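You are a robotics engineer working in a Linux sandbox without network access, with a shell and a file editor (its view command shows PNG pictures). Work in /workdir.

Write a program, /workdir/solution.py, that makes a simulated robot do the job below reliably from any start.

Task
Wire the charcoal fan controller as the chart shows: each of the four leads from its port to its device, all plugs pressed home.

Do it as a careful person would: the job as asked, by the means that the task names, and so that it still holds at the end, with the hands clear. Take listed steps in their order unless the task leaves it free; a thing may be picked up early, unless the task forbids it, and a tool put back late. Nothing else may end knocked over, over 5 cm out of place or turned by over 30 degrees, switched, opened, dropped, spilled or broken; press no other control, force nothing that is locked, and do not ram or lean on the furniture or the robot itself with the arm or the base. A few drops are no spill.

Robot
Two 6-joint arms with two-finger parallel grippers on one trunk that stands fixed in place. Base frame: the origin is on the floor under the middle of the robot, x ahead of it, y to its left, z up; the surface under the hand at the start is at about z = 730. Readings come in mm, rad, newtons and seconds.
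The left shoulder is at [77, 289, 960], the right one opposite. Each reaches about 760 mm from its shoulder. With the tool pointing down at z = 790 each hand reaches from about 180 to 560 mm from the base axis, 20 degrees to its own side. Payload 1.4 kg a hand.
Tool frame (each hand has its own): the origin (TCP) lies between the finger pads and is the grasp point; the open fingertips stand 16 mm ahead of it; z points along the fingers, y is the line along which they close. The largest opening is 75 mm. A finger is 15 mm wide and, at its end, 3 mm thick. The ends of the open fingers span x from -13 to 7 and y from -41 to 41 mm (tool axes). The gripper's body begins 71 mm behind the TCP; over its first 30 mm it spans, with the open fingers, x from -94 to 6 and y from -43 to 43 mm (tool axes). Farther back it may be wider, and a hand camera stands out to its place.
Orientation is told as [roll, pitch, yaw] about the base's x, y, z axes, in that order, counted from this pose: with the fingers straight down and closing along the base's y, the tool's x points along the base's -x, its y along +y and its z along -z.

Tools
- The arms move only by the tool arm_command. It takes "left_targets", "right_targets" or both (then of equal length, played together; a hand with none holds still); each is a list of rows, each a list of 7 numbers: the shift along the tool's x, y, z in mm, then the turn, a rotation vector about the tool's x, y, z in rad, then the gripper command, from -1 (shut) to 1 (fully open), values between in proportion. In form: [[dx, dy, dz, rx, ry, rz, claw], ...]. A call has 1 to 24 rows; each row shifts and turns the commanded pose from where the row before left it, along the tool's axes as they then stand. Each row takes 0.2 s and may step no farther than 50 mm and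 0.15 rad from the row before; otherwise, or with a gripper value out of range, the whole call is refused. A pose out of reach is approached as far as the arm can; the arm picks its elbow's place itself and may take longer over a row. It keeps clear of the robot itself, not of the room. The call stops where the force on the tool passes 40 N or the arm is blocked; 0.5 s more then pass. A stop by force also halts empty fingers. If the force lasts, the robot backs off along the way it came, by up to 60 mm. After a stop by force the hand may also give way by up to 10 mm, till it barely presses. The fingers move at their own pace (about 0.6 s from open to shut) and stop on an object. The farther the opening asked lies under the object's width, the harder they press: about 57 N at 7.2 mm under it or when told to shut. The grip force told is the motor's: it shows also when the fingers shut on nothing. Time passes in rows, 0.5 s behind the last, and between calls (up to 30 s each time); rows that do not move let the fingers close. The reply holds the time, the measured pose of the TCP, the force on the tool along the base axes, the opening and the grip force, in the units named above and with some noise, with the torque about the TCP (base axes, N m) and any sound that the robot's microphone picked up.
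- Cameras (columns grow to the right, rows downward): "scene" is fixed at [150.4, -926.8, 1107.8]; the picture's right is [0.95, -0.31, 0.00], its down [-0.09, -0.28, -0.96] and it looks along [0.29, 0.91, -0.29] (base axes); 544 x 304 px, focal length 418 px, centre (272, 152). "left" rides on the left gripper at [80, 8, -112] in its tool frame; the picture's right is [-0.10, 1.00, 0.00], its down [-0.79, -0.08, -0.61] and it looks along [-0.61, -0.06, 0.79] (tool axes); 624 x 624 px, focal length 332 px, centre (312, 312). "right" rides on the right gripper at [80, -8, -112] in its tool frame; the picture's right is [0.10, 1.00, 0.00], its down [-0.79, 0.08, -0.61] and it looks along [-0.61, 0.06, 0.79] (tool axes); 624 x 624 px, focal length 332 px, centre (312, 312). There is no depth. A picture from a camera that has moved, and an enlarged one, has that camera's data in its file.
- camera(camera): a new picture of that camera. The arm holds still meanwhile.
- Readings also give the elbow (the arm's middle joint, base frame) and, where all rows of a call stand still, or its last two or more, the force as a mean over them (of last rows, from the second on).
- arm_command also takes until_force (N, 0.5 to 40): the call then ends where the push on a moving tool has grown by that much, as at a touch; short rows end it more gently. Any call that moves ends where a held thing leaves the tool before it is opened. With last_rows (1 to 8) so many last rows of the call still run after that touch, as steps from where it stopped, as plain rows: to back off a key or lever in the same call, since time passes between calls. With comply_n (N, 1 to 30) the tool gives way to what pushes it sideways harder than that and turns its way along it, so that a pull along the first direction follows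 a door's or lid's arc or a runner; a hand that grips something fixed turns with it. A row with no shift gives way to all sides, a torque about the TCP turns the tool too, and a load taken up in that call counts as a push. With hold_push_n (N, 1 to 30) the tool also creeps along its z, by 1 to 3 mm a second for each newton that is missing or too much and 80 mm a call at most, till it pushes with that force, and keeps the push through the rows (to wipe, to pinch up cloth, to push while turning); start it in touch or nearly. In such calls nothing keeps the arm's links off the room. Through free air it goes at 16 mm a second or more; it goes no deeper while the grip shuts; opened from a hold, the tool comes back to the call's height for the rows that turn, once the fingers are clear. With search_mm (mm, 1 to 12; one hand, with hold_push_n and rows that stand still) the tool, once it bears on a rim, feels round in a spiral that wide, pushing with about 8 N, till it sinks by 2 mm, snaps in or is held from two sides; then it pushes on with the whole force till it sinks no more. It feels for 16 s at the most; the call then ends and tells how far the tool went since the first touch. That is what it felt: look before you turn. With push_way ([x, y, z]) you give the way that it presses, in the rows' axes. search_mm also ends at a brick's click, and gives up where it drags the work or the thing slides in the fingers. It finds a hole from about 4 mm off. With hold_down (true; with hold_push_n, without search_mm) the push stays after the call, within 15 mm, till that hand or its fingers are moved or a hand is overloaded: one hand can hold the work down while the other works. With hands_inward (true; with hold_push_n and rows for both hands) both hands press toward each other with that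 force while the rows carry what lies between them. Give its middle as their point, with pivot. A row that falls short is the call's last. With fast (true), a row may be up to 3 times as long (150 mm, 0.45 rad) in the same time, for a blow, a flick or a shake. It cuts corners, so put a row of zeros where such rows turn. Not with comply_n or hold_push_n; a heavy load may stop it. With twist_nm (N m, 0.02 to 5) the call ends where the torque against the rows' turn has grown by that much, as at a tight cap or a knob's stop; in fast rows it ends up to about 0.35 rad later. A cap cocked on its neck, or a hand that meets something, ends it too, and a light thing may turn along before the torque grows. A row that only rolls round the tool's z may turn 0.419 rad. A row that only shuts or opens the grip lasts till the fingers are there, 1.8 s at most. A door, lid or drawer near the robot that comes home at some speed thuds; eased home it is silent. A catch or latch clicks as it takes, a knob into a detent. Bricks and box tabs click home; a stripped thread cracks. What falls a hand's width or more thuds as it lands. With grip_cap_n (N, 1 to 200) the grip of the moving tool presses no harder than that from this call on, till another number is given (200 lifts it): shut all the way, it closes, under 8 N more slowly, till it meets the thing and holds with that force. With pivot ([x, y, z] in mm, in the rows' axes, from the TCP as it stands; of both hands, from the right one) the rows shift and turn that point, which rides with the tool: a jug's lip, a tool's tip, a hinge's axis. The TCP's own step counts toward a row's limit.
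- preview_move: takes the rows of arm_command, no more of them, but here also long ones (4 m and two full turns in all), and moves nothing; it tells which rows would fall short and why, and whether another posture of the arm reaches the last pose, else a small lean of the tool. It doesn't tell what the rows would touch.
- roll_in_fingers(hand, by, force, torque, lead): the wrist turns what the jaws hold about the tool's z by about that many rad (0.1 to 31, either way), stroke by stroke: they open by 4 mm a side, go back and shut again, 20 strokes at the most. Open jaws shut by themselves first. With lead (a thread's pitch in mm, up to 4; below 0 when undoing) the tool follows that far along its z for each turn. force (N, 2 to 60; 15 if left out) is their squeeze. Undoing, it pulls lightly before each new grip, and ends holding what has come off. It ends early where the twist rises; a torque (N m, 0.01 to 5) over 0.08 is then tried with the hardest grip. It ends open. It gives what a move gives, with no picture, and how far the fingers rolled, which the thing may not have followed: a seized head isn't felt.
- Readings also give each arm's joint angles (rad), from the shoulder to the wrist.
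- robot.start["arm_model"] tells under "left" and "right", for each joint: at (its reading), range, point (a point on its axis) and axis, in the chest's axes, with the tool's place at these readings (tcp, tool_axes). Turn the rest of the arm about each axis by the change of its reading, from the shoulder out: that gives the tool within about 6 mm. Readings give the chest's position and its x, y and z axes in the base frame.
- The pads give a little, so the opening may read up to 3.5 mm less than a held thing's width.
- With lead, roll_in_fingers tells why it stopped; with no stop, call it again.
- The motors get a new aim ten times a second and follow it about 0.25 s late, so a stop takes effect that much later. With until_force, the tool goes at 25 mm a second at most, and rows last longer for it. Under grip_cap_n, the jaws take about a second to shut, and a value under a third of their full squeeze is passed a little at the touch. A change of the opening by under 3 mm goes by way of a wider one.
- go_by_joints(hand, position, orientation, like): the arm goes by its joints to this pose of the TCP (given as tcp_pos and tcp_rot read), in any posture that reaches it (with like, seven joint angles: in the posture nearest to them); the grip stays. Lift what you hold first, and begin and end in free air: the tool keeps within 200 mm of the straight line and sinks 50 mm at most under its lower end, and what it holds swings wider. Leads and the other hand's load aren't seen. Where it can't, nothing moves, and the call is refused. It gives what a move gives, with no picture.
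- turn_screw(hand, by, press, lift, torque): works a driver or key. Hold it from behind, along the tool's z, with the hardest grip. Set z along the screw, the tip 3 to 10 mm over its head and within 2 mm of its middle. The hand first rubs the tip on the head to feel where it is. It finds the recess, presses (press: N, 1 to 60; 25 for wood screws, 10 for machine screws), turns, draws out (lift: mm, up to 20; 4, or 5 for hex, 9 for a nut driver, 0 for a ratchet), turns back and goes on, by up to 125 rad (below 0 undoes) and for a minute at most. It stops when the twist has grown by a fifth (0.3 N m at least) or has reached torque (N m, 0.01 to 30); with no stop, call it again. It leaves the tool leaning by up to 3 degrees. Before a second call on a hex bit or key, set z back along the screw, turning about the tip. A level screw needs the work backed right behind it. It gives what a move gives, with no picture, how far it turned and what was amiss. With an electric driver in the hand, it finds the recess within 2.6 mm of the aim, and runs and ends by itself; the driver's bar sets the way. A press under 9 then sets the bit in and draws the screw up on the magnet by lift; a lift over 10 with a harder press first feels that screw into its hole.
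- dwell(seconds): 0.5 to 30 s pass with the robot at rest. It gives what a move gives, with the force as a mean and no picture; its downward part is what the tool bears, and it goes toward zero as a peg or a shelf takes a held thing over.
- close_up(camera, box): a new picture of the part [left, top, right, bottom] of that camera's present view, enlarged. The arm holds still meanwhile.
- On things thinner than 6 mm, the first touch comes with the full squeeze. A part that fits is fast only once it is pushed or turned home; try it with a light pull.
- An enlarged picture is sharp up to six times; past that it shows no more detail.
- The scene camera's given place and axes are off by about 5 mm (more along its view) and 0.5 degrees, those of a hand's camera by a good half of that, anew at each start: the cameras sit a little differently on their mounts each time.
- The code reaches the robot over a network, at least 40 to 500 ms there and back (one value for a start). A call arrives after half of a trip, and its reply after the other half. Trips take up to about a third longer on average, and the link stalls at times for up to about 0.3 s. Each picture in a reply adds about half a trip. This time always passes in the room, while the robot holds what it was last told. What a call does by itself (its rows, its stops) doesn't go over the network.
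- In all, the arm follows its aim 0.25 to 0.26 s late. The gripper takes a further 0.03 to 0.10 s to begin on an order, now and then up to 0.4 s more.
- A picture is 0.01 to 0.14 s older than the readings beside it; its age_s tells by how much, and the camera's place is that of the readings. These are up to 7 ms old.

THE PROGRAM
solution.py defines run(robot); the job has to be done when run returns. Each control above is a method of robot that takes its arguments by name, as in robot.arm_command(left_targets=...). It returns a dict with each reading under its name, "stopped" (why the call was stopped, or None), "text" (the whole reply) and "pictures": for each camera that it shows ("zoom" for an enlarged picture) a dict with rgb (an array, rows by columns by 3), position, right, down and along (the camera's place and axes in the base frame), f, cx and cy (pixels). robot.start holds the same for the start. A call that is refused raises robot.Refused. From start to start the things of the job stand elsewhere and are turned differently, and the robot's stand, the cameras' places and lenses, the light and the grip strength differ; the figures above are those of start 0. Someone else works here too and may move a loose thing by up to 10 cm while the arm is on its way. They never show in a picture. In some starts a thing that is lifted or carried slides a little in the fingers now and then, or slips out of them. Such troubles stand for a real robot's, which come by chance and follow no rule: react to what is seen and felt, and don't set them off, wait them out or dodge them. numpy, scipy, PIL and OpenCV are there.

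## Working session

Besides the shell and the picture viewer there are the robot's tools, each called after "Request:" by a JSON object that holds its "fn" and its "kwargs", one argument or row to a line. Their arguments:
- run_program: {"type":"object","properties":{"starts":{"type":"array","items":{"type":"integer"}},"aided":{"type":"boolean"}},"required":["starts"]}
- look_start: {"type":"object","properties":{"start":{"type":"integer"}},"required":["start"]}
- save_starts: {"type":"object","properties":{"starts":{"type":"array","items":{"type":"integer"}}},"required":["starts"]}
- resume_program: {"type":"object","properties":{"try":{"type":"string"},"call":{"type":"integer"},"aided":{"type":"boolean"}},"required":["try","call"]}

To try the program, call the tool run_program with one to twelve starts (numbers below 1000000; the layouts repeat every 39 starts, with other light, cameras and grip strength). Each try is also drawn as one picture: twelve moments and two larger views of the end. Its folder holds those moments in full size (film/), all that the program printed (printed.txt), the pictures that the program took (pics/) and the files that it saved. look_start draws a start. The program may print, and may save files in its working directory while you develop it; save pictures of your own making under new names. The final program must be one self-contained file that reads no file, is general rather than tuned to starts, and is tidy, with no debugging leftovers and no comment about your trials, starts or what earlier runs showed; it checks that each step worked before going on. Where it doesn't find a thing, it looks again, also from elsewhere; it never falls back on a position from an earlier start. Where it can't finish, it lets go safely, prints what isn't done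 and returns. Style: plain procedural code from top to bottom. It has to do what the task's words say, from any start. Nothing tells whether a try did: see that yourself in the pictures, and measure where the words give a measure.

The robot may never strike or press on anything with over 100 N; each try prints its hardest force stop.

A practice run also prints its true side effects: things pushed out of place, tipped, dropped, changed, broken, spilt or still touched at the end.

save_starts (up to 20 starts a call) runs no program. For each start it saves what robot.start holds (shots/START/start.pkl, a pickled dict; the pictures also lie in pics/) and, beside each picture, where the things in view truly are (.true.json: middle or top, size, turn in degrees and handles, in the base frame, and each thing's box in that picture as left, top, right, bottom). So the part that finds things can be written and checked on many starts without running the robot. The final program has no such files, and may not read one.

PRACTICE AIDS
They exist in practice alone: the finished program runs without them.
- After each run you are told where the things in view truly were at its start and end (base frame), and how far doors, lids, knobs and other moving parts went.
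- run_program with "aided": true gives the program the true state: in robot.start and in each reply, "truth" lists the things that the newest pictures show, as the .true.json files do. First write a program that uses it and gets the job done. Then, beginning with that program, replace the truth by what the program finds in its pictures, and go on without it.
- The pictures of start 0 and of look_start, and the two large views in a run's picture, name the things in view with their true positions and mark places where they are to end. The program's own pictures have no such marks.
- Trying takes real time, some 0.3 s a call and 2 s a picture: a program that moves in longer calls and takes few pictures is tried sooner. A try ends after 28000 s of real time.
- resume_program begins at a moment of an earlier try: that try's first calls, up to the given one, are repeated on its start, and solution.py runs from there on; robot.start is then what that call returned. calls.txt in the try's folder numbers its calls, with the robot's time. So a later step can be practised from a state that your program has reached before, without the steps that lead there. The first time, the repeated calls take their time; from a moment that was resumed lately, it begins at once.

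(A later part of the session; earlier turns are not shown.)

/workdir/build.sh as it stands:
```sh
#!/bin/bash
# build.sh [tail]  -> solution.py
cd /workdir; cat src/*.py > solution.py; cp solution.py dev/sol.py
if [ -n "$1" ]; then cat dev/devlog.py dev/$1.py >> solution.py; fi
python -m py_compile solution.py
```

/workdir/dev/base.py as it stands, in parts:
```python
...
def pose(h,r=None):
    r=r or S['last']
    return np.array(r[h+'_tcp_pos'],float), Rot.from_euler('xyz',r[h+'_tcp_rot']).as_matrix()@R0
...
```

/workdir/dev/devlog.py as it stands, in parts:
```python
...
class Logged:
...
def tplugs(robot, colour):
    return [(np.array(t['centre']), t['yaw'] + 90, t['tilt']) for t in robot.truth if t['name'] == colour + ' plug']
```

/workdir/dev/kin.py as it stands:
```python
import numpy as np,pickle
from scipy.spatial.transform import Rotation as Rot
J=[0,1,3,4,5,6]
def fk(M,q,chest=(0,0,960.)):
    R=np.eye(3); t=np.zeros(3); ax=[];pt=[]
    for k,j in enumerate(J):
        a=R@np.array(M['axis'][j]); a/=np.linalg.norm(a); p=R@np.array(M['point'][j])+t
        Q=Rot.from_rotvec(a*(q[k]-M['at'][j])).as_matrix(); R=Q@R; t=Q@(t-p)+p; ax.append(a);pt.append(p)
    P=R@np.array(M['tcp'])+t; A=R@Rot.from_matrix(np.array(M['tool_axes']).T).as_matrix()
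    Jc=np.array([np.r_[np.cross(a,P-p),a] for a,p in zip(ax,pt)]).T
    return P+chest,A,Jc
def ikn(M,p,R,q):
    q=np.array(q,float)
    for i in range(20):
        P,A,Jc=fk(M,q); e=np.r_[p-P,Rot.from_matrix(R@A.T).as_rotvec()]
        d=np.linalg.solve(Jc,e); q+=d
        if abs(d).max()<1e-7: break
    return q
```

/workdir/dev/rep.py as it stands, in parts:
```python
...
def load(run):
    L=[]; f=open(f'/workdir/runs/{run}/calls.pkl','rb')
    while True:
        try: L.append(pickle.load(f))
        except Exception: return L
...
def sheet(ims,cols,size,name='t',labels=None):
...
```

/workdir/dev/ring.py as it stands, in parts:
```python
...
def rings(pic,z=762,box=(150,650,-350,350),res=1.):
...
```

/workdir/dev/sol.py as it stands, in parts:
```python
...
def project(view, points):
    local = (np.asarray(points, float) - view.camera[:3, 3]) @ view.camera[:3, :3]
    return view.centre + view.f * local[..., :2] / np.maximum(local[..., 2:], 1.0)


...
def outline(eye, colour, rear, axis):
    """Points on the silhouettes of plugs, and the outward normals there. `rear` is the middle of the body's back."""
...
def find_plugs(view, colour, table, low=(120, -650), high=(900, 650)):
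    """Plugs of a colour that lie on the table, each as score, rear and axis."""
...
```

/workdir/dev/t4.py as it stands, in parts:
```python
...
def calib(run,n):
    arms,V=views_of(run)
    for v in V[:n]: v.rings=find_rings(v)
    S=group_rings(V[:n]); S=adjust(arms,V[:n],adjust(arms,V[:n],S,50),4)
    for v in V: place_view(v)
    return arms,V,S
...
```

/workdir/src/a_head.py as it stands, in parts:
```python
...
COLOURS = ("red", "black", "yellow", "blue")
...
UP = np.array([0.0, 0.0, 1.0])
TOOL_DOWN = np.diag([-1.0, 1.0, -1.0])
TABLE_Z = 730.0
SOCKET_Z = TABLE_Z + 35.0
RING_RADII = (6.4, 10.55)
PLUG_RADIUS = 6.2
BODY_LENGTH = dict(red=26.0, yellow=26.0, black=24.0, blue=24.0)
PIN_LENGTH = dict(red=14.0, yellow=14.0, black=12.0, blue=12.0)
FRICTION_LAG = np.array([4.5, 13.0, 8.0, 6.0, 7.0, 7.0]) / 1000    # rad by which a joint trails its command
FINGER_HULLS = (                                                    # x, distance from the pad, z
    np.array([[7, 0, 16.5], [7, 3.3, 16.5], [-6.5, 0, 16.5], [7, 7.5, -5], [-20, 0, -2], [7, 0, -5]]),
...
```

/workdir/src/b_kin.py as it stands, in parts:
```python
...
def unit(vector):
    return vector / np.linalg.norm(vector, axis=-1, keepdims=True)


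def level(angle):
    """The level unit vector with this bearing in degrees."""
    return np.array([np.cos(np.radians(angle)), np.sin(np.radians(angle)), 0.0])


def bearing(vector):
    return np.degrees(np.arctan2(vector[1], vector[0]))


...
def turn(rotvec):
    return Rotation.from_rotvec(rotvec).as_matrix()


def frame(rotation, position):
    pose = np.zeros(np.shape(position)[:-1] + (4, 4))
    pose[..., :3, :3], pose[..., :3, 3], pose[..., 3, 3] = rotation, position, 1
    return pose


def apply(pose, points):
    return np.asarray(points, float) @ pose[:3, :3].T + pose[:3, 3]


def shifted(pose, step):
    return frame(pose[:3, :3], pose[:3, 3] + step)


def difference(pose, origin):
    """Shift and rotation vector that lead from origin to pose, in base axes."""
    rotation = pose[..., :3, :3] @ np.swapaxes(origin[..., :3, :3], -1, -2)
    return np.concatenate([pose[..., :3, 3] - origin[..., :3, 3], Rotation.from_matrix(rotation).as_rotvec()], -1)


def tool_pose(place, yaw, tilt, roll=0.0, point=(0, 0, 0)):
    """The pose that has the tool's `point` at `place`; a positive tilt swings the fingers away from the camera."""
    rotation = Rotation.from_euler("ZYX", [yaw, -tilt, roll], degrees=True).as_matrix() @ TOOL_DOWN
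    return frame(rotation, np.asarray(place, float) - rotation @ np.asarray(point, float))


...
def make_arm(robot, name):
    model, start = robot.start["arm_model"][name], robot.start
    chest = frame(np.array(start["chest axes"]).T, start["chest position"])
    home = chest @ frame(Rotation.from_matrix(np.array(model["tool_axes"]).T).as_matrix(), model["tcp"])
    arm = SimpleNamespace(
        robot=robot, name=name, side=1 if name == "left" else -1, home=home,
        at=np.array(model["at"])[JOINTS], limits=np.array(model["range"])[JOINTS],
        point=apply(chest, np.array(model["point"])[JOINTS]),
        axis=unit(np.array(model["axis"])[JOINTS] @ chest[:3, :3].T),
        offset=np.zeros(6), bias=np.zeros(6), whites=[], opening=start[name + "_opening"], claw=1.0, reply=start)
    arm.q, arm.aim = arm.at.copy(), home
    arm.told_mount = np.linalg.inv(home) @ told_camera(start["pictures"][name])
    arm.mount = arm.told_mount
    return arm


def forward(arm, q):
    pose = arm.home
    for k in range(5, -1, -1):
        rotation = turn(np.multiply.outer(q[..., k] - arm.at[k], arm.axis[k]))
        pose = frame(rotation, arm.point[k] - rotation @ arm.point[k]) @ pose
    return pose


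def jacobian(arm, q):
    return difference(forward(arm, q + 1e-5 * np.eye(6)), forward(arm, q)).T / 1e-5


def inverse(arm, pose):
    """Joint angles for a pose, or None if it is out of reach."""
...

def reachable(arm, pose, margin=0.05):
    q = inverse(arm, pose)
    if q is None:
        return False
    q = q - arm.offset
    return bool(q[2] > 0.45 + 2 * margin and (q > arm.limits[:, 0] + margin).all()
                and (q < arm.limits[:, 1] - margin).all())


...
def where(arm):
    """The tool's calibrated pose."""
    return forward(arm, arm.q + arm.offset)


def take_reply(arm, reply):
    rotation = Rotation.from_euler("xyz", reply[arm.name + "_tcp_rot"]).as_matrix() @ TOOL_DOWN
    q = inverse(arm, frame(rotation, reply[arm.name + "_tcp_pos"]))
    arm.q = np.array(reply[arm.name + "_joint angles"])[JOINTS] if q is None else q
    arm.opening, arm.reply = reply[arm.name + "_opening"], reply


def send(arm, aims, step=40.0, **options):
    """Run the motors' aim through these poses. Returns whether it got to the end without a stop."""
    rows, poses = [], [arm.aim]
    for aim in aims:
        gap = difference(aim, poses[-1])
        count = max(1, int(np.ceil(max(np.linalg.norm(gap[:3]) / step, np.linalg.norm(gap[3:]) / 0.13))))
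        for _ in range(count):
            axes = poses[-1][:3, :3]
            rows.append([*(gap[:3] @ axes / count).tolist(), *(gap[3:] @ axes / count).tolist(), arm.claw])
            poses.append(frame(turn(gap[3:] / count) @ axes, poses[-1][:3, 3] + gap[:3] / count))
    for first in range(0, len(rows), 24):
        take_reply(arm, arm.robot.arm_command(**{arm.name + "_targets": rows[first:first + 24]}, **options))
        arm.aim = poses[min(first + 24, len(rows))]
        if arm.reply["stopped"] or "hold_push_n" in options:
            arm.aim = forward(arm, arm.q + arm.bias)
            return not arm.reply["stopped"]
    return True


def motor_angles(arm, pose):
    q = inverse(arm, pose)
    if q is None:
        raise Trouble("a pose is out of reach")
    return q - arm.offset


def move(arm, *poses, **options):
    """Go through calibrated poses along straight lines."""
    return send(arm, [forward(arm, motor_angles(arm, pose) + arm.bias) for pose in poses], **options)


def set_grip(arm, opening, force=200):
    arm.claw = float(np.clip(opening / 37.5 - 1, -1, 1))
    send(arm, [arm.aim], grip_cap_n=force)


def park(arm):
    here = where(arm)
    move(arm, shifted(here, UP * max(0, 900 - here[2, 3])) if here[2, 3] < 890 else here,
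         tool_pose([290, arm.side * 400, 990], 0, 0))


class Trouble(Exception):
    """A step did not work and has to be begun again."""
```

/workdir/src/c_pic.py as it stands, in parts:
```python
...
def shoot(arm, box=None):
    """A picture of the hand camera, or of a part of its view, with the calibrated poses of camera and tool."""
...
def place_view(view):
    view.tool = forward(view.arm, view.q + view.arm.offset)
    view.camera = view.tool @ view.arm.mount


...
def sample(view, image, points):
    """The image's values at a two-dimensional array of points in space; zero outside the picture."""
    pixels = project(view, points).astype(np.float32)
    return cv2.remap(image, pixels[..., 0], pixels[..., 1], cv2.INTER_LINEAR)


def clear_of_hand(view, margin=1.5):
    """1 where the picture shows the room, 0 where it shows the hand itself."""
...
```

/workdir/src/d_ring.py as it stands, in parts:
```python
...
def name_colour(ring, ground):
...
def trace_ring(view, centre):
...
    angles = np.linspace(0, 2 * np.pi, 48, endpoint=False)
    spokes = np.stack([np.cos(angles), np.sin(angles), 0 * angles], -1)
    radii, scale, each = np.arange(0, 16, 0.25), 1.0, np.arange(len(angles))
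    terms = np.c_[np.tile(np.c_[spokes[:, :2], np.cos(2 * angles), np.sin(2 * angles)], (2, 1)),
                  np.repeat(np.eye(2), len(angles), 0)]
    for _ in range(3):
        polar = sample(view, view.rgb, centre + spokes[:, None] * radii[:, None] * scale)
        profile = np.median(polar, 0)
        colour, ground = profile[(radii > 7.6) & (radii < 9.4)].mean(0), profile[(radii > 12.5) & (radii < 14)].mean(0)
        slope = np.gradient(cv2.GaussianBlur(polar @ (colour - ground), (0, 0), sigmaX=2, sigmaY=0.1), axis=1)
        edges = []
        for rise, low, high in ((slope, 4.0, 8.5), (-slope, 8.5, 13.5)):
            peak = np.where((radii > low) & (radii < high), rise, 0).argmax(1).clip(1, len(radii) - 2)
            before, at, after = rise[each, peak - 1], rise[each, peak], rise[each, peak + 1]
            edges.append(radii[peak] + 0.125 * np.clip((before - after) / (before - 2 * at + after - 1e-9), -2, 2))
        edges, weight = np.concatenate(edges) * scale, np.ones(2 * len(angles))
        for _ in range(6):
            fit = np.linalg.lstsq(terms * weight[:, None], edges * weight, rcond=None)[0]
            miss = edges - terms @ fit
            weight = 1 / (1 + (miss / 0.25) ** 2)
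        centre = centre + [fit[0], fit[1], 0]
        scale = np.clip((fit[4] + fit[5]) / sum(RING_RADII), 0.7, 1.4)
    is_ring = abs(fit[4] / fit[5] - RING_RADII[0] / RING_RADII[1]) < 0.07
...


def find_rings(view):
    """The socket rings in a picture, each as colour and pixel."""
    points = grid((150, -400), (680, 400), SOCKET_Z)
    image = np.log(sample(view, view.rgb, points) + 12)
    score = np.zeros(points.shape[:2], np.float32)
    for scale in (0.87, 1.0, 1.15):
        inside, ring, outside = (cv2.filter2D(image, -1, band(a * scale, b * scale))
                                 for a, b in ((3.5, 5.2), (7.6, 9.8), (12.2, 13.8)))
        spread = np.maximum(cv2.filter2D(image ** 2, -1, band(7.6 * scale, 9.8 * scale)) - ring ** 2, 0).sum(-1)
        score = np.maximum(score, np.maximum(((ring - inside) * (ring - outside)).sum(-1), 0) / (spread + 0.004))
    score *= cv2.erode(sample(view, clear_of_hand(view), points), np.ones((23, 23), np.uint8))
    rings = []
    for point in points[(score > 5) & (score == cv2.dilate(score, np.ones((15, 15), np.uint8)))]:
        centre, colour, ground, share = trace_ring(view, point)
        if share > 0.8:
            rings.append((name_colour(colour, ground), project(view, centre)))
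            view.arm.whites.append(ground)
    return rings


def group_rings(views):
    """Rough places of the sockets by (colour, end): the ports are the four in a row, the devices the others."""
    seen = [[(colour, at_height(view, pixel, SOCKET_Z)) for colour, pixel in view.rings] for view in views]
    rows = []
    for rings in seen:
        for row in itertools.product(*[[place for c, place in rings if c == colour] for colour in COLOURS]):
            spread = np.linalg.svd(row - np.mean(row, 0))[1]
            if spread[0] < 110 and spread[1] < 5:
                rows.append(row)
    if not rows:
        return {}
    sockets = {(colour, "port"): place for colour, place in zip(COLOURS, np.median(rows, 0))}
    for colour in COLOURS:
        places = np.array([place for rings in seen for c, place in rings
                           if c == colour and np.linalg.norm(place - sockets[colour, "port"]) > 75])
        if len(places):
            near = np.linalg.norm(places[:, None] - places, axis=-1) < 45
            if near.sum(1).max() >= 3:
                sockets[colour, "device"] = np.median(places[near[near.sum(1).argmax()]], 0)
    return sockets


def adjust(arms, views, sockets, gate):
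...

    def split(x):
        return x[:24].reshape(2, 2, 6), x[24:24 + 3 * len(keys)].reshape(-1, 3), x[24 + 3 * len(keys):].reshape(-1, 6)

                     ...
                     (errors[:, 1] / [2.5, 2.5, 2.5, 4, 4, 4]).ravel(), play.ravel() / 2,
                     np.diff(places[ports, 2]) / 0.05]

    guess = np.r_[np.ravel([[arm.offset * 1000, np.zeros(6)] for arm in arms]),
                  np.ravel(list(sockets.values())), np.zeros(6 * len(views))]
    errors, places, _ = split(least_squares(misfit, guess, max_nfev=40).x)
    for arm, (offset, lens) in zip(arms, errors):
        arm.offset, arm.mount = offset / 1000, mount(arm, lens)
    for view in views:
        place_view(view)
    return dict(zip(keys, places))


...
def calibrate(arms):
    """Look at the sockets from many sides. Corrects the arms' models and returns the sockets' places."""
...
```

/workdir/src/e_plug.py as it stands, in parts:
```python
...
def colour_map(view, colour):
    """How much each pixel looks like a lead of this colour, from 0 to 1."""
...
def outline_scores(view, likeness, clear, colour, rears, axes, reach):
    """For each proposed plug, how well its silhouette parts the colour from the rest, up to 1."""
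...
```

```bash
cd /workdir/src && python - <<'E'
s=open('b_kin.py').read()
s=s.replace("offset=np.zeros(6), bias","base=np.eye(4), offset=np.zeros(6), bias")
s=s.replace('''def reachable(arm, pose, margin=0.05):
    q = inverse(arm, pose)
    if q is None:
        return False
    q = q - arm.offset
    return bool(q[2]''','''def calibrated(arm, q):
    """Where the tool truly is at these joint readings."""
    return arm.base @ forward(arm, q + arm.offset)


def motor_angles(arm, pose):
    """The joint readings at which the tool is truly at this pose."""
    q = inverse(arm, np.linalg.inv(arm.base) @ pose)
    if q is None:
        raise Trouble("a pose is out of reach")
    return q - arm.offset


def reachable(arm, pose, margin=0.05):
    try:
        q = motor_angles(arm, pose)
    except Trouble:
        return False
    return bool(q[2]''')
s=s.replace('''def motor_angles(arm, pose):
    q = inverse(arm, pose)
    if q is None:
        raise Trouble("a pose is out of reach")
    return q - arm.offset


''','')
s=s.replace('''    """The tool's calibrated pose."""
    return forward(arm, arm.q + arm.offset)''','''    return calibrated(arm, arm.q)''')
open('b_kin.py','w').write(s)
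s=open('c_pic.py').read()
s=s.replace("forward(view.arm, view.q + view.arm.offset)","calibrated(view.arm, view.q)")
open('c_pic.py','w').write(s)
s=open('d_ring.py').read()
old=s[s.index("    def split(x):"):s.index("    for view in views:\n        place_view")]
new='''    def use(x):
        for arm, (offset, lens, base) in zip(arms, x[:36].reshape(2, 3, 6)):
            arm.offset = offset / 1000
            arm.mount = arm.told_mount @ frame(turn(lens[3:] / 1000), lens[:3])
            arm.base = frame(turn(base[3:] / 1000), base[:3] + arm.point[0] - turn(base[3:] / 1000) @ arm.point[0])
        return x[36:36 + 3 * len(keys)].reshape(-1, 3), x[36 + 3 * len(keys):].reshape(-1, 6)

    def misfit(x):
        places, play = use(x)
        cameras, fingertips = np.zeros((len(views), 4, 4)), []
        for arm, mine in zip(arms, own):
            tools = calibrated(arm, angles[mine] + play[mine] / 1000)
            cameras[mine] = tools @ arm.mount
            fingertips.append((tools - forward(arm, angles[mine]))[:, :3, 3].mean(0))
        cameras = cameras[view_index]
        local = np.einsum("ni,nij->nj", places[key_index] - cameras[:, :3, 3], cameras[:, :3, :3])
        miss = (local[:, :2] / local[:, 2:] - sightings[:, 2:]).ravel() / 0.0004
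        return np.r_[miss / (1 + (miss / 3) ** 2) ** 0.25, (x[:36].reshape(2, 3, 6) / MODEL_DOUBT).ravel(),
                     np.ravel(fingertips) / 5, play.ravel() / 2, np.diff(places[ports, 2]) / 0.05]

    guess = np.r_[np.zeros(36), np.ravel(list(sockets.values())), np.zeros(6 * len(views))]
    places, _ = use(least_squares(misfit, guess, max_nfev=40).x)
'''
s=s.replace(old,new)
open('d_ring.py','w').write(s)
s=open('a_head.py').read()
s=s.replace("FRICTION_LAG =",'''MODEL_DOUBT = np.array([[8, 10, 12, 60, 60, 60],                    # joint offsets (mrad)
                        [2.5, 2.5, 2.5, 4, 4, 4],                   # camera mount (mm, mrad)
                        [30, 30, 30, 2, 2, 0.1]])                   # arm base (mm, mrad)
FRICTION_LAG =''')
open('a_head.py','w').write(s)
E
../build.sh x1; cd ../dev; cat > t5.py <<'E'
from t4 import *
for run,n in (('017_start25',12),('017_start1',14),('017_start0',13)):
    arms,V,S=calib(run,n); table=S['red','port'][2]-32; print(run); print(np.array(list(S.values())).T[[2]],np.linalg.norm(S['red','port']-S['blue','port']))
    for a in arms: print(a.offset*1e3,difference(a.mount,a.told_mount)[:3],apply(a.base,a.point[0])-a.point[0],difference(a.base,np.eye(4))[3:]*1e3)
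    T=[t for v in V for t in v.truth if t['name'].endswith('plug')]
    for v in V[n:]:
        if v.box: continue
        E=[]
        for c in COLOURS:
            for p in find_plugs(v,c,table):
                if p.score>.66:
                    t=min(T,key=lambda t:np.linalg.norm(t['centre']-p.rear)); E.append(p.rear+12*p.axis-t['centre'])
        if E: print('  ',v.arm.name,v.call,np.mean(E,0),np.std(E,0))
E
OMP_NUM_THREADS=1 python t5.py
```

```text
017_start25
[[765.4 765.4 765.4 765.4 759.1 769.3 759.1 765.2]] 119.70919096986809
[ -6.2  -3.9  13.8 -78.6  -0.8  32.4] [ 4.  -0.  -3.3] [-14.1   5.5   4.5] [0.5 0.4 0. ]
[ -6.9   7.4  -1.6  18.1 -37.3  35.6] [2.5 0.9 0.1] [ 6.7 -0.8 -0.1] [-0.8 -0.4 -0. ]
   left 31 [-12.8  11.5   3.6] [2.6 5.7 0. ]
   left 33 [-0.7  5.8  3.6] [0.8 0.2 0. ]
   left 35 [2.  5.8 3.6] [0.9 0.2 0. ]
   right 40 [-9.6 -1.5  3.6] [1.7 4.1 0. ]
   right 42 [-7.4 -2.6  3.6] [2.8 4.1 0. ]
017_start1
[[763.1 763.2 763.1 763.1 756.4 766.2 756.4 762.4]] 120.55910752389698
[   0.7    6.2    0.7 -106.3   19.1   52.2] [ 2.2  1.6 -1.3] [-19.5   6.2   1.4] [ 0.8 -1.3 -0. ]
[ -0.7   3.6   1.8 -75.3  24.7  31.6] [-4.5 -2.2  2.1] [-13.2   4.6   0.8] [-0.9  1.3 -0. ]
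   left 35 [-6.   8.   1.3] [0. 0. 0.]
   left 37 [5.4 8.  1.3] [0.7 0.7 0. ]
   left 39 [4.2 9.5 1.3] [0.8 0.7 0. ]
017_start0
[[766.4 766.4 766.4 766.5 759.4 769.2 759.4 765.3]] 120.2764973294082
[ -1.7   6.   10.9 -17.1 -33.2 -74.2] [2.5 1.4 2. ] [1.7 1.9 4.6] [1.9 0.1 0. ]
[ -1.3   6.1   1.3 -24.4  39.   42.6] [-2.7  1.   0.7] [-7.6  1.   2.3] [-0.9 -0.1 -0. ]
   left 33 [-14.    6.3   4.6] [6.4 7.1 0. ]
   left 35 [-0.4 -1.1  4.6] [1.6 1.1 0. ]
   left 37 [1.  0.5 4.6] [0. 0. 0.]
```

```bash
cd /workdir/dev; cat > t6.py <<'E'
from t4 import *
ims=[]
for run,n in (('017_start25',12),('017_start0',13)):
    arms,V,S=calib(run,n); table=S['red','port'][2]-36
    T=[t for v in V for t in v.truth if t['name']=='blue plug'][-2:]
    for v in V[n:n+3]:
        im=v.rgb.copy(); u=project(v,T[0]['centre']).astype(int); a=np.clip(u-40,0,544); c=cv2.resize(im[a[1]:a[1]+80,a[0]:a[0]+80],None,fx=6,fy=6,interpolation=cv2.INTER_CUBIC)
        for t in T:
            p=SimpleNamespace(colour='blue',axis=level(t['yaw']+90)); p.rear=np.array(t['centre'])-12*p.axis
            for w in project(v,outline(v.camera[:3,3],'blue',p.rear,p.axis)[0]): cv2.circle(c,tuple(((w-a+.5)*6).astype(int)),1,(255,0,0),-1)
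        for p in find_plugs(v,'blue',table):
            if p.score>.66:
                print(v.call,p.rear,v.q,v.camera[:3,3],u)
                for w in project(v,outline(v.camera[:3,3],'blue',p.rear,p.axis)[0]): cv2.circle(c,tuple(((w-a+.5)*6).astype(int)),1,(0,255,0),-1)
        ims.append(c)
sheet(ims,3,480)
E
OMP_NUM_THREADS=1 python t6.py
```

```text
31 [600.  410.5 735.6] [-0.2  0.2  1.5  1.5  1.6 -0.2] [ 220.4  376.4 1128.9] [341 356]
31 [601.5 362.5 735.6] [-0.2  0.2  1.5  1.5  1.6 -0.2] [ 220.4  376.4 1128.9] [341 356]
33 [609.  409.  735.6] [-0.2  0.5  1.2  1.3  1.6 -0.2] [ 332.6  376.3 1077.6] [334 241]
33 [610.5 361.  735.6] [-0.2  0.5  1.2  1.3  1.6 -0.2] [ 332.6  376.3 1077.6] [334 241]
35 [612.  409.  735.6] [-0.1  0.6  1.1  1.   1.5 -0.1] [ 397.7  380.8 1037.9] [326 136]
35 [613.5 361.  735.6] [-0.1  0.6  1.1  1.   1.5 -0.1] [ 397.7  380.8 1037.9] [326 136]
33 [505.6 321.8 736.6] [-0.2  0.2  1.5  1.5  1.6 -0.1] [ 238.6  365.  1133.8] [315 312]
33 [508.5 275.5 736.6] [-0.2  0.2  1.5  1.5  1.6 -0.1] [ 238.6  365.  1133.8] [315 312]
35 [511.5 322.  736.6] [-0.1  0.5  1.2  1.3  1.6 -0.1] [ 351.   361.8 1078.8] [291 172]
35 [514.5 274.  736.6] [-0.1  0.5  1.2  1.3  1.6 -0.1] [ 351.   361.8 1078.8] [291 172]
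37 [514.6 320.3 736.6] [-0.1  0.6  1.1  1.   1.5 -0.1] [ 415.7  359.1 1038.3] [264  13]
37 [517.5 274.  736.6] [-0.1  0.6  1.1  1.   1.5 -0.1] [ 415.7  359.1 1038.3] [264  13]
```

View /workdir/view/t.png

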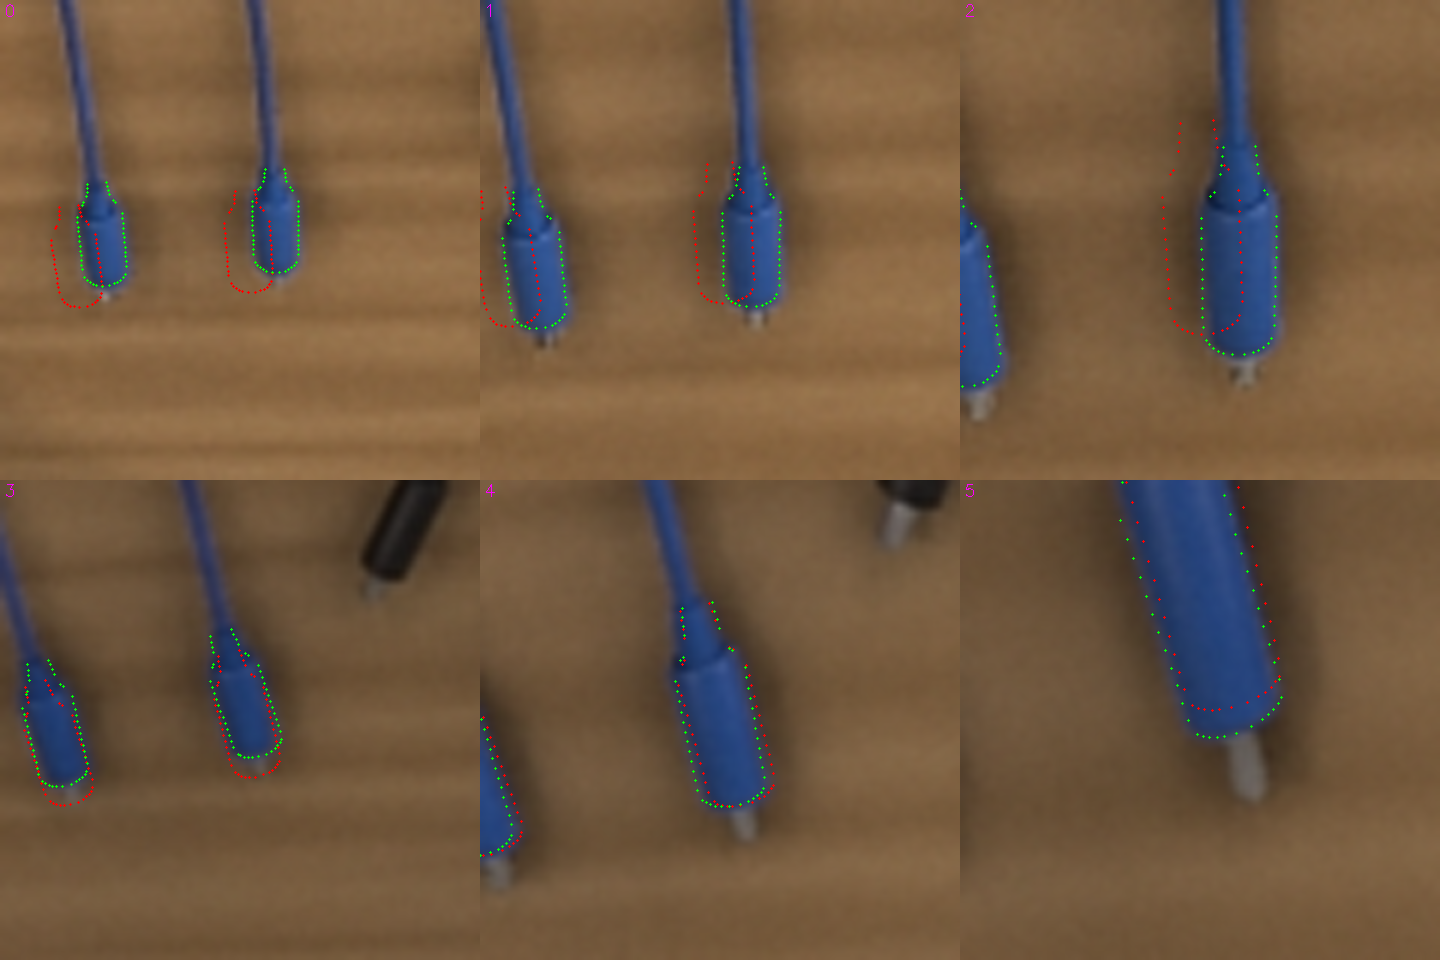

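```bash
cd /workdir/dev; python - <<'E'
import pickle,numpy as np
from kin import *
from base import pose
np.set_printoptions(precision=2,suppress=True,linewidth=200)
for s in (0,1):
    M,D=pickle.load(open(f'../runs/015_start{s}/fr.pkl','rb')); E=[];T=[]
    for qc,t,qr,(p,R),F,Tq in D:
        q=ikn(M,p,R,qr); Jc=fk(M,q)[2]; E.append(qc-q); T.append(Jc.T@np.r_[F,np.array(Tq)*1000]/1000)
    E=np.array(E);T=np.array(T)
    for k in range(6):
        a=np.polyfit(E[:,k],T[:,k],1); print(k+1,a,np.corrcoef(E[:,k],T[:,k])[0,1].round(2),T[:,k].std().round(2),end=' | ')
    print()
L=pickle.load(open('../runs/014_start0/log.pkl','rb')); qc=None
for n,kw,r,_ in L:
    if n!='arm_command': continue
    M=pickle.load(open('../shots/0/start.pkl','rb'))['arm_model']['right']; p,R=pose('right',r); q=ikn(M,p,R,np.array(r['right_joint angles'])[J])
    if qc is None: pc,Rc=p,R
    else:
        for row in kw['right_targets']: pc=pc+Rc@row[:3]
    qc=ikn(M,pc,Rc,q); print((qc-q)*1e3,fk(M,q)[2].T@np.r_[r['right_wrist_force'],np.array(r['right_torque'])*1000]/1000,r['right_wrist_force'],p,r.get('heard',''))
E
```

```text
1 [-25.97   0.02] -0.43 0.24 | 2 [-18.79   0.12] -0.56 0.38 | 3 [-34.09   0.07] -0.37 0.58 | 4 [-1.76  0.04] -0.03 0.37 | 5 [ 3.49 -0.02] 0.21 0.1 | 6 [-4.09  0.  ] -0.44 0.05 | 
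1 [-24.31  -0.02] -0.4 0.24 | 2 [-17.09   0.05] -0.52 0.35 | 3 [-32.74  -0.04] -0.41 0.55 | 4 [-1.58  0.  ] -0.03 0.35 | 5 [3.1 0. ] 0.19 0.1 | 6 [-5.2  -0.01] -0.56 0.06 | 
[ 0. -0.  0.  0.  0.  0.] [ 0.53 -3.07 -1.29  0.17 -0.   -0.  ] [-2.9, 0.0, 9.1] [ 426.6 -100.6  800.9] 
[  0.08  11.31   4.5  -15.79   0.03   0.08] [ 0.07 -3.68 -1.36  0.32  0.25 -0.13] [-3.3, -1.6, 11.1] [ 426.5 -100.7  800.6] 
[ -0.11  22.73   8.08 -29.89  -0.45   0.08] [ 0.12 -4.65 -1.45  0.6   0.27 -0.11] [-5.1, -2.3, 14.4] [ 426.5 -100.7  800.2] 
[ -0.11  33.91  12.42 -45.42  -0.45   0.08] [ 0.51 -5.67 -1.8   0.73  0.16 -0.14] [-6.5, -2.1, 17.6] [ 426.5 -100.7  799.8] 
[ -0.03  46.23  15.92 -61.21  -0.41   0.16] [ 0.74 -6.28 -1.55  1.12  0.15 -0.11] [-8.9, -2.6, 20.1] [ 426.4 -100.8  799.6] 
[ -0.3   29.93  11.59 -46.38  -0.85  -0.39] [ 0.13 -5.02 -1.08  0.95  0.23 -0.16] [-6.6, -3.2, 16.4] [ 425.8 -101.1  787.9] snap
[ -0.3   15.56   6.98 -27.39  -0.85  -0.39] [ 0.55 -5.12 -1.83  0.37  0.05 -0.08] [-5.1, -1.3, 15.4] [ 425.8 -101.1  788.2] 
[-0.43  1.79  1.4  -8.09 -0.9  -0.52] [ 0.6  -3.71 -1.61  0.08 -0.02 -0.01] [-3.1, 0.0, 10.8] [ 425.7 -101.1  788.5] 
[ -0.08 -11.93  -4.17  11.29  -0.76  -0.18] [ 0.63 -3.01 -1.76 -0.31 -0.09 -0.  ] [-1.3, 0.9, 7.9] [ 425.8 -101.2  788.8] 
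[ -0.15 -25.06 -10.08  30.08  -1.19  -1.2 ] [ 0.39 -1.37 -0.5   0.07 -0.12  0.01] [-1.7, 0.1, 4.0] [ 425.8 -101.2  789.2] 
[  0.75 -37.26 -18.07  51.08   0.6   -1.08] [ 0.43 -0.29 -0.32 -0.18 -0.18  0.05] [-0.2, 1.0, 0.4] [ 425.8 -101.3  789.5] 
[  3.61 -49.21 -25.75  70.88   5.92  -1.06] [-0.17  0.8  -0.14 -0.42 -0.04  0.02] [2.2, 0.6, -3.2] [ 425.9 -101.6  789.8] 
[  5.22 -61.23 -34.16  91.55   6.89  -4.89] [-0.14  1.9   1.12  0.11 -0.05 -0.01] [0.4, -0.3, -5.3] [ 426.1 -101.9  790. ] 
[  5.3  -72.62 -41.71 110.18   8.75  -5.74] [-0.22  2.85  0.41 -0.72 -0.14  0.1 ] [4.6, 1.8, -9.7] [ 426.  -101.6  790.5] 
[  7.61 -82.15 -43.17 117.52  15.38  -5.21] [-0.19  3.04  0.8  -0.53 -0.11  0.08] [3.7, 1.4, -9.8] [ 426.1 -101.4  792.5] 
[  7.26 -37.2  -45.67  81.44  14.72  -6.02] [ 0.11  0.71  0.97  0.47 -0.04 -0.02] [-1.7, -0.6, -1.2] [ 424.5 -102.3  813.3] pop
[  6.76 -39.95 -43.71  63.98  14.05  -7.48] [ 0.06  0.21  0.08 -0.05 -0.08  0.03] [0.1, 0.2, -0.7] [ 421.6 -103.9  817.6] 
[  7.67 -38.84 -43.13  64.8   14.5   -6.16] [-0.29  0.38  0.35  0.11  0.08 -0.04] [0.1, -0.8, -0.9] [ 422.6 -103.7  824.1] 
```

```bash
cd /workdir/src && python - <<'E'
s=open('a_head.py').read()
s=s.replace("SOCKET_Z = TABLE_Z + 35.0","CONTROLLER_HEIGHT, CONTROLLER_HALF_WIDTH = 36.0, 83.0\nSOCKET_Z = TABLE_Z + CONTROLLER_HEIGHT")
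s=s.replace("FINGER_HULLS =","STIFFNESS = np.array([80, 80, 80, 10, 10, 10]) * 1000.0              # N mm per rad of each joint\nFINGER_HULLS =")
open('a_head.py','w').write(s)
s=open('b_kin.py').read()
old=s[s.index("    for first in range(0, len(rows), 24):"):s.index("def set_grip")]
new='''    for first in range(0, len(rows), 24):
        take_reply(arm, arm.robot.arm_command(**{arm.name + "_targets": rows[first:first + 24]}, **options))
        arm.aim = poses[min(first + 24, len(rows))]
        if arm.reply["stopped"]:
            arm.aim = forward(arm, arm.q)
            return False
    return True


def aim_for(arm, pose, force=(0, 0, 0), point=(0, 0, 0)):
    """The motors' aim that holds the tool at this pose while its `point` pushes with this force."""
    q = motor_angles(arm, pose)
    wrench = np.r_[force, np.cross(pose[:3, :3] @ point, force)]
    return forward(arm, q + arm.bias + jacobian(arm, q).T @ wrench / STIFFNESS)


def move(arm, *poses, **options):
    """Go through calibrated poses along straight lines."""
    if not send(arm, [aim_for(arm, pose) for pose in poses], **options):
        raise Trouble("the arm was stopped: " + arm.reply["stopped"])


def step_to(arm, pose, step=15.0):
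    """A short move that allows for the joints' friction and learns from where it ends."""
    goal = motor_angles(arm, pose)
    gap = goal - arm.q
    send(arm, [forward(arm, goal + arm.bias + FRICTION_LAG * np.clip(gap / 0.002, -1, 1))], step)
    return (np.abs(gap) > 0.002) * (goal - arm.q)


def settle(arm, pose, tolerance=1.0, point=(0, 0, 0), tries=4):
    """Bring the tool's `point` to its place at this pose, in free air."""
    for _ in range(tries):
        arm.bias = arm.bias + 0.6 * step_to(arm, pose)
        if np.linalg.norm(apply(where(arm), point) - apply(pose, point)) < tolerance:
            break


def renew_aim(arm):
    """After the robot has moved the aim by itself, set it to a known pose again."""
    aim = forward(arm, arm.q)
    try:
        take_reply(arm, arm.robot.go_by_joints(
            hand=arm.name, position=aim[:3, 3].tolist(), like=list(arm.reply[arm.name + "_joint angles"]),
            orientation=Rotation.from_matrix(aim[:3, :3] @ TOOL_DOWN).as_euler("xyz").tolist()))
        arm.aim, arm.bias = aim, np.zeros(6)
    except arm.robot.Refused:
        pass


'''
s=s.replace(old,new)
open('b_kin.py','w').write(s)
s=open('d_ring.py').read()
s=s.replace('''    """Centre a level ring on its inner and outer edge. Returns centre, colour, ground colour and share of edge found."""''','''    """Fit a level ring to its inner and outer edge; `share` tells how much of the edges was found."""''')
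s=s.replace('''    return centre, colour, ground, is_ring * np.mean(np.abs(miss) < 0.4)''','''    return SimpleNamespace(centre=centre, scale=scale, colour=name_colour(colour, ground), ground=ground,
                           share=is_ring * np.mean(np.abs(miss) < 0.4))''')
s=s.replace('''        centre, colour, ground, share = trace_ring(view, point)
        if share > 0.8:
            rings.append((name_colour(colour, ground), project(view, centre)))
            view.arm.whites.append(ground)''','''        ring = trace_ring(view, point)
        if ring.share > 0.8:
            rings.append((ring.colour, project(view, ring.centre)))
            view.arm.whites.append(ring.ground)''')
s=s.replace('''def group_rings(views):''','''def sight_socket(view, place):
    """The socket near `place` as this close view shows it, its distance taken from the ring's size; or None."""
    starts = [place + [x, y, 0] for x in (0, -3, 3) for y in (0, -3, 3)]
    ring = max((trace_ring(view, start) for start in starts), key=lambda ring: ring.share)
    eye = view.camera[:3, 3]
    centre = eye + (ring.centre - eye) / ring.scale
    return centre if ring.share > 0.55 and np.linalg.norm(centre - place) < 9 else None


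def group_rings(views):''')
open('d_ring.py','w').write(s)
s=open('c_pic.py').read()
s+='''

def shoot_at(arm, place, span):
    """An enlarged picture round a place, `span` pixels of the whole view wide."""
    camera = SimpleNamespace(camera=where(arm) @ arm.mount, f=arm.f, centre=np.array([312, 312]))
    corner = np.clip(project(camera, place) - span / 2, 0, 624 - span)
    return shoot(arm, [*corner, *(corner + span)])
'''
open('c_pic.py','w').write(s)
s=open('b_kin.py').read()
s=s.replace("    arm.mount = arm.told_mount\n","    arm.mount, arm.f = arm.told_mount, start[\"pictures\"][name][\"f\"]\n")
open('b_kin.py','w').write(s)
E
cat >> e_plug.py <<'E'


def fit_plug(view, likeness, clear, plug, doubts):
    """Fit a plug's silhouette to the edges in a close view. `doubts` maps rear and axis to weighted prior errors."""
    eye, rear, axis = view.camera[:3, 3], plug.rear, plug.axis
    sideways = np.linalg.svd(axis[None])[2][1:]
    rgb = cv2.GaussianBlur(view.rgb, (0, 0), 1.0)

    def placed(x):
        return plug.rear + x[:3], unit(plug.axis + x[3:] @ sideways / 20)

    x = np.zeros(5)
    for reach in (2.2, 1.2, 0.6):
        points, normals = outline(eye, plug.colour, rear, axis)
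        steps = np.arange(-reach - 0.5, reach + 0.5, 0.05)
        line = points[:, None] + normals[:, None] * steps[:, None]
        like = sample(view, likeness, line)
        slope = np.linalg.norm(np.gradient(cv2.blur(sample(view, rgb, line), (3, 1)), axis=1), axis=-1)[:, 10:-10]
        drop = np.clip(like[:, :-20] - like[:, 20:], 0, 1) * sample(view, clear, line)[:, 20:]
        peak, each = (slope * drop).argmax(1), np.arange(len(points))
        near = np.abs(np.arange(slope.shape[1]) - peak[:, None]) <= 4
        shift = (near * slope ** 3 * steps[10:-10]).sum(1) / ((near * slope ** 3).sum(1) + 1e-9)
        edges, found = unit(points + normals * shift[:, None] - eye), drop[each, peak] > 0.35

        def gaps(x):
            model = outline(eye, plug.colour, *placed(x))[0] - eye
            return ((edges * np.linalg.norm(model, axis=1, keepdims=True) - model) * normals).sum(1) * found

        def misfit(x):
            miss = gaps(x) / (0.15 * reach)
            return np.r_[miss / np.sqrt(1 + (miss / 2.5) ** 2), doubts(*placed(x))]

        x = least_squares(misfit, x, diff_step=None, x_scale=1.0, max_nfev=30).x
        rear, axis = placed(x)
    visible = sample(view, clear, (points + normals * 0.5)[None])[0] > 0.5
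    score = (found & (np.abs(gaps(x)) < 0.35)).sum() / max(visible.sum(), 0.5 * len(points))
    return SimpleNamespace(colour=plug.colour, rear=rear, axis=axis, score=score)


def sight_lying(view, plug, table):
    """The plug that lies near this one, measured in a close view, or None."""
    seen = find_plugs(view, plug.colour, table, plug.rear[:2] - 45, plug.rear[:2] + 45)
    seen = [other for other in seen if other.score > 0.5]
    if not seen:
        return None
    best = max(seen, key=lambda other: other.score - np.linalg.norm(other.rear - plug.rear) / 80)
    fitted = fit_plug(view, colour_map(view, plug.colour), clear_of_hand(view), best,
                      lambda rear, axis: [(rear[2] - table - PLUG_RADIUS) / 0.7, axis[2] / 0.02])
    return fitted if fitted.score > 0.55 else None


def sight_held(view, held, spread):
    """The plug between the fingers, in the tool's frame, or None. It is sought within `spread` degrees of `held`."""
    likeness, clear = colour_map(view, held.colour), clear_of_hand(view, 1.0)
    tries = np.array(list(itertools.product(np.arange(-6, 6.1, 1.5), (-1, 0, 1), (-3, 0, 3),
                                            np.radians(np.arange(-spread, spread + 1, 3)))))
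    rears = apply(view.tool, held.rear + tries[:, :3])
    axes = turn(tries[:, 3:] * [0, 1, 0]) @ held.axis @ view.tool[:3, :3].T
    scores = outline_scores(view, likeness, clear, held.colour, rears, axes, 1.0)
    best = (scores - 0.002 * (tries[:, :3] ** 2).sum(1)).argmax()
    to_tool = np.linalg.inv(view.tool)

    def doubts(rear, axis):
        return np.r_[(apply(to_tool, rear) - held.rear) / [2, 0.7, 2], axis @ view.tool[:3, 1] / 0.03]

    plug = fit_plug(view, likeness, clear, SimpleNamespace(colour=held.colour, rear=rears[best], axis=axes[best]), doubts)
    plug.rear, plug.axis = apply(to_tool, plug.rear), plug.axis @ view.tool[:3, :3]
    return plug if plug.score > 0.55 else None


def tip_of(plug):
    return plug.rear + plug.axis * (BODY_LENGTH[plug.colour] + PIN_LENGTH[plug.colour])
E
cat > f_hand.py <<'E'


# ---------------------------------------------------------------- handling a plug

def grip_point(tilt):
    """Where in the tool the rear of a lying plug belongs when the fingertips touch the table."""
    sin, cos = np.sin(np.radians(tilt)), np.cos(np.radians(tilt))
    return np.array([1.5, 0, 16 - (PLUG_RADIUS - 5 * sin) / cos])


def grasp_pose(plug, tilt):
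    return tool_pose(plug.rear, bearing(plug.axis), tilt, point=grip_point(tilt))


def grasp_tilt(arm, plug):
    """The smallest tilt at which the arm can take this plug, or None."""
    return next((tilt for tilt in (15, 20, 25, 30, 35)
                 if all(reachable(arm, shifted(grasp_pose(plug, tilt), UP * height), 0.08) for height in (0, 70))), None)


def touch_down(arm, pose):
    """Lower the fingertips on to the table from just above this pose and leave them resting there."""
    settle(arm, shifted(pose, UP * 5), 1.5, tries=3)
    for depth in (5, 10, 15):
        step_to(arm, shifted(pose, -UP * depth), 6)
        if where(arm)[2, 3] > pose[2, 3] - depth + 3:
            break
    send(arm, [aim_for(arm, where(arm), -UP * 0.5, FINGERTIP)])


def pick(arm, plug, table):
    """Take a lying plug by its rear end. Returns it in the tool's frame."""
    tilt = grasp_tilt(arm, plug)
    arm.claw = 30 / 37.5 - 1
    move(arm, shifted(grasp_pose(plug, tilt), UP * 70))
    plug = sight_lying(shoot_at(arm, plug.rear, 170), plug, table)
    if plug is None:
        raise Trouble("the plug is no longer where it was")
    for _ in range(3):
        move(arm, shifted(grasp_pose(plug, tilt), UP * 15), step=20)
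        touch_down(arm, grasp_pose(plug, tilt))
        table = apply(where(arm), FINGERTIP)[2]
        view = shoot_at(arm, plug.rear, 130)
        plug = sight_lying(view, plug, table) or plug
        miss = (plug.rear - apply(view.tool, grip_point(tilt))) @ view.tool[:3, :3]
        print("   table", round(table, 1), "miss", miss, "score", round(plug.score, 2))
        if abs(miss[0]) < 1.8 and abs(miss[1]) < 3.5:
            break
    set_grip(arm, 0, 10)
    if not 9.5 < arm.opening < 13:
        raise Trouble("the fingers did not close on the plug")
    to_tool = np.linalg.inv(view.tool)
    held = SimpleNamespace(colour=plug.colour, rear=apply(to_tool, plug.rear) * [1, 0, 1],
                           axis=unit(plug.axis @ view.tool[:3, :3] * [1, 0, 1]))
    move(arm, shifted(where(arm), UP * 70), step=20)
    return held


def lean_of(held):
    """The tool's tilt at which the held plug points straight down."""
    return np.degrees(np.arctan2(held.axis[0], held.axis[2]))


def swivel(arm, held, wall, inward, lean):
    """Push the pin against the controller's side, so that the loosely held plug swings round to `lean`."""
    length, yaw = BODY_LENGTH[held.colour] + PIN_LENGTH[held.colour], bearing(inward)
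    first_tilt = lean_of(held) + 60

    def stage(swing, tilt, back=0.0):
        rear = wall - inward * (1.8 + back + length * np.sin(np.radians(swing)))
        return tool_pose(rear + UP * (length * np.cos(np.radians(swing)) - 10), yaw, tilt, point=held.rear)

    start = stage(60, first_tilt, 8)
    move(arm, shifted(start, UP * 70), step=30)
    move(arm, shifted(start, UP * 8), step=20)
    settle(arm, start, 1.5, tries=2)
    set_grip(arm, 0, 5)
    swings = np.linspace(60, 0, 9)
    tilts = np.linspace(first_tilt, lean, 9)
    push = 1.5
    send(arm, [aim_for(arm, stage(swing, tilt), inward * push, held.rear) for swing, tilt in zip(swings, tilts)], 6)
    for _ in range(8):
        tool = where(arm)
        swing = np.degrees(np.arcsin(np.clip(((wall - apply(tool, held.rear)) @ inward - 1.8) / (length - 8), -1, 1)))
        reached = np.degrees(np.arctan2(tool[:3, 2] @ inward, -tool[2, 2])) - swing
        print("   push", push, "swing", round(swing, 1), "lean", round(reached, 1), "dz", round((apply(tool, held.rear) - wall)[2] - length + 10, 1))
        if reached > lean - 4:
            break
        push += 0.5
        send(arm, [aim_for(arm, stage(0, lean), inward * push, held.rear)], 6)
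    send(arm, [aim_for(arm, shifted(where(arm), -inward * 5))], 10)
    set_grip(arm, 0)
    move(arm, stage(0, lean, 40), step=15)
    return SimpleNamespace(colour=held.colour, rear=held.rear,
                           axis=np.array([np.sin(np.radians(reached)), 0, np.cos(np.radians(reached))]))


def upright_pose(held, place, yaw):
    """The pose that has the held plug pointing straight down with its tip at `place`."""
    axes = tool_pose(place, yaw, lean_of(held))[:3, :3]
    axes = turn(np.cross(axes @ held.axis, -UP)) @ axes
    return frame(axes, place - axes @ tip_of(held))
E
sed -i 's/^PLUG_RADIUS = 6.2/FINGERTIP = np.array([6.5, 0.0, 16.0])                               # the corner that meets the table\nPLUG_RADIUS = 6.2/' a_head.py
cat > ../dev/x2.py <<'E'
def inhand(robot, arm, held):
    T = where(arm); P = tplugs(robot, held.colour)
    if not P: return
    c, yaw, tilt = min(P, key=lambda t: np.linalg.norm(t[0] - T[:3, 3])); ax = T[:3, :3] @ held.axis
    print('   held', held.rear, round(lean_of(held), 1), round(np.degrees(held.axis[1]), 1), 'score', round(getattr(held, 'score', 0), 2), 'world tilt', round(np.degrees(np.arccos(-ax[2])), 1), round(bearing(ax)), 'truth', tilt, yaw, 'centre err', apply(T, held.rear + 13 * held.axis) - c)
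def survey(a, table):
    found = []
    for x, z, t in ((430, 1000, 5), (540, 980, 20)):
        move(a, tool_pose([x, a.side * 320, z], 0, t)); v = shoot(a)
        found += [p for c in COLOURS for p in find_plugs(v, c, table) if p.score > .66]
    return found
def run(robot):
    robot = Logged(robot); t0 = time.time()
    arms = [make_arm(robot, n) for n in ('left', 'right')]
    for a in arms: park(a)
    S = calibrate(arms); P = np.array([S[c, 'port'] for c in COLOURS]); table = P[0, 2] - 36; ey = unit(P[0] - P[3]); ex = np.cross(ey, UP)
    for a in arms:
        found = survey(a, table)
        for c in (('black', 'blue') if a.side > 0 else ('yellow', 'red')):
            L = [p for p in found if p.colour == c and grasp_tilt(a, p)]
            if not L: continue
            p = max(L, key=lambda p: p.score); print(c, p.rear, round(bearing(p.axis)), grasp_tilt(a, p), 'call', robot.n)
            try:
                held = pick(a, p, table); inhand(robot, a, held)
                shoot_at(a, apply(where(a), held.rear), 130)
                held = swivel(a, held, P.mean(0) + ex * 58 + ey * a.side * 83, -ey * a.side, 28)
                v = shoot_at(a, apply(where(a), held.rear + held.axis * 12), 130); inhand(robot, a, held)
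                held = sight_held(v, held, 24) or held; inhand(robot, a, held)
                move(a, shifted(where(a), UP * 70), tool_pose(p.rear + UP * 60 - p.axis * 30, 0, 28), step=30)
                v = shoot_at(a, apply(where(a), held.rear + held.axis * 12), 130)
                held = sight_held(v, held, 12) or held; inhand(robot, a, held)
                set_grip(a, 75)
            except Trouble as e:
                print('  trouble', e); set_grip(a, 75)
            move(a, shifted(where(a), UP * 80))
        park(a)
E
../build.sh x2
```

```text
(no output)
```

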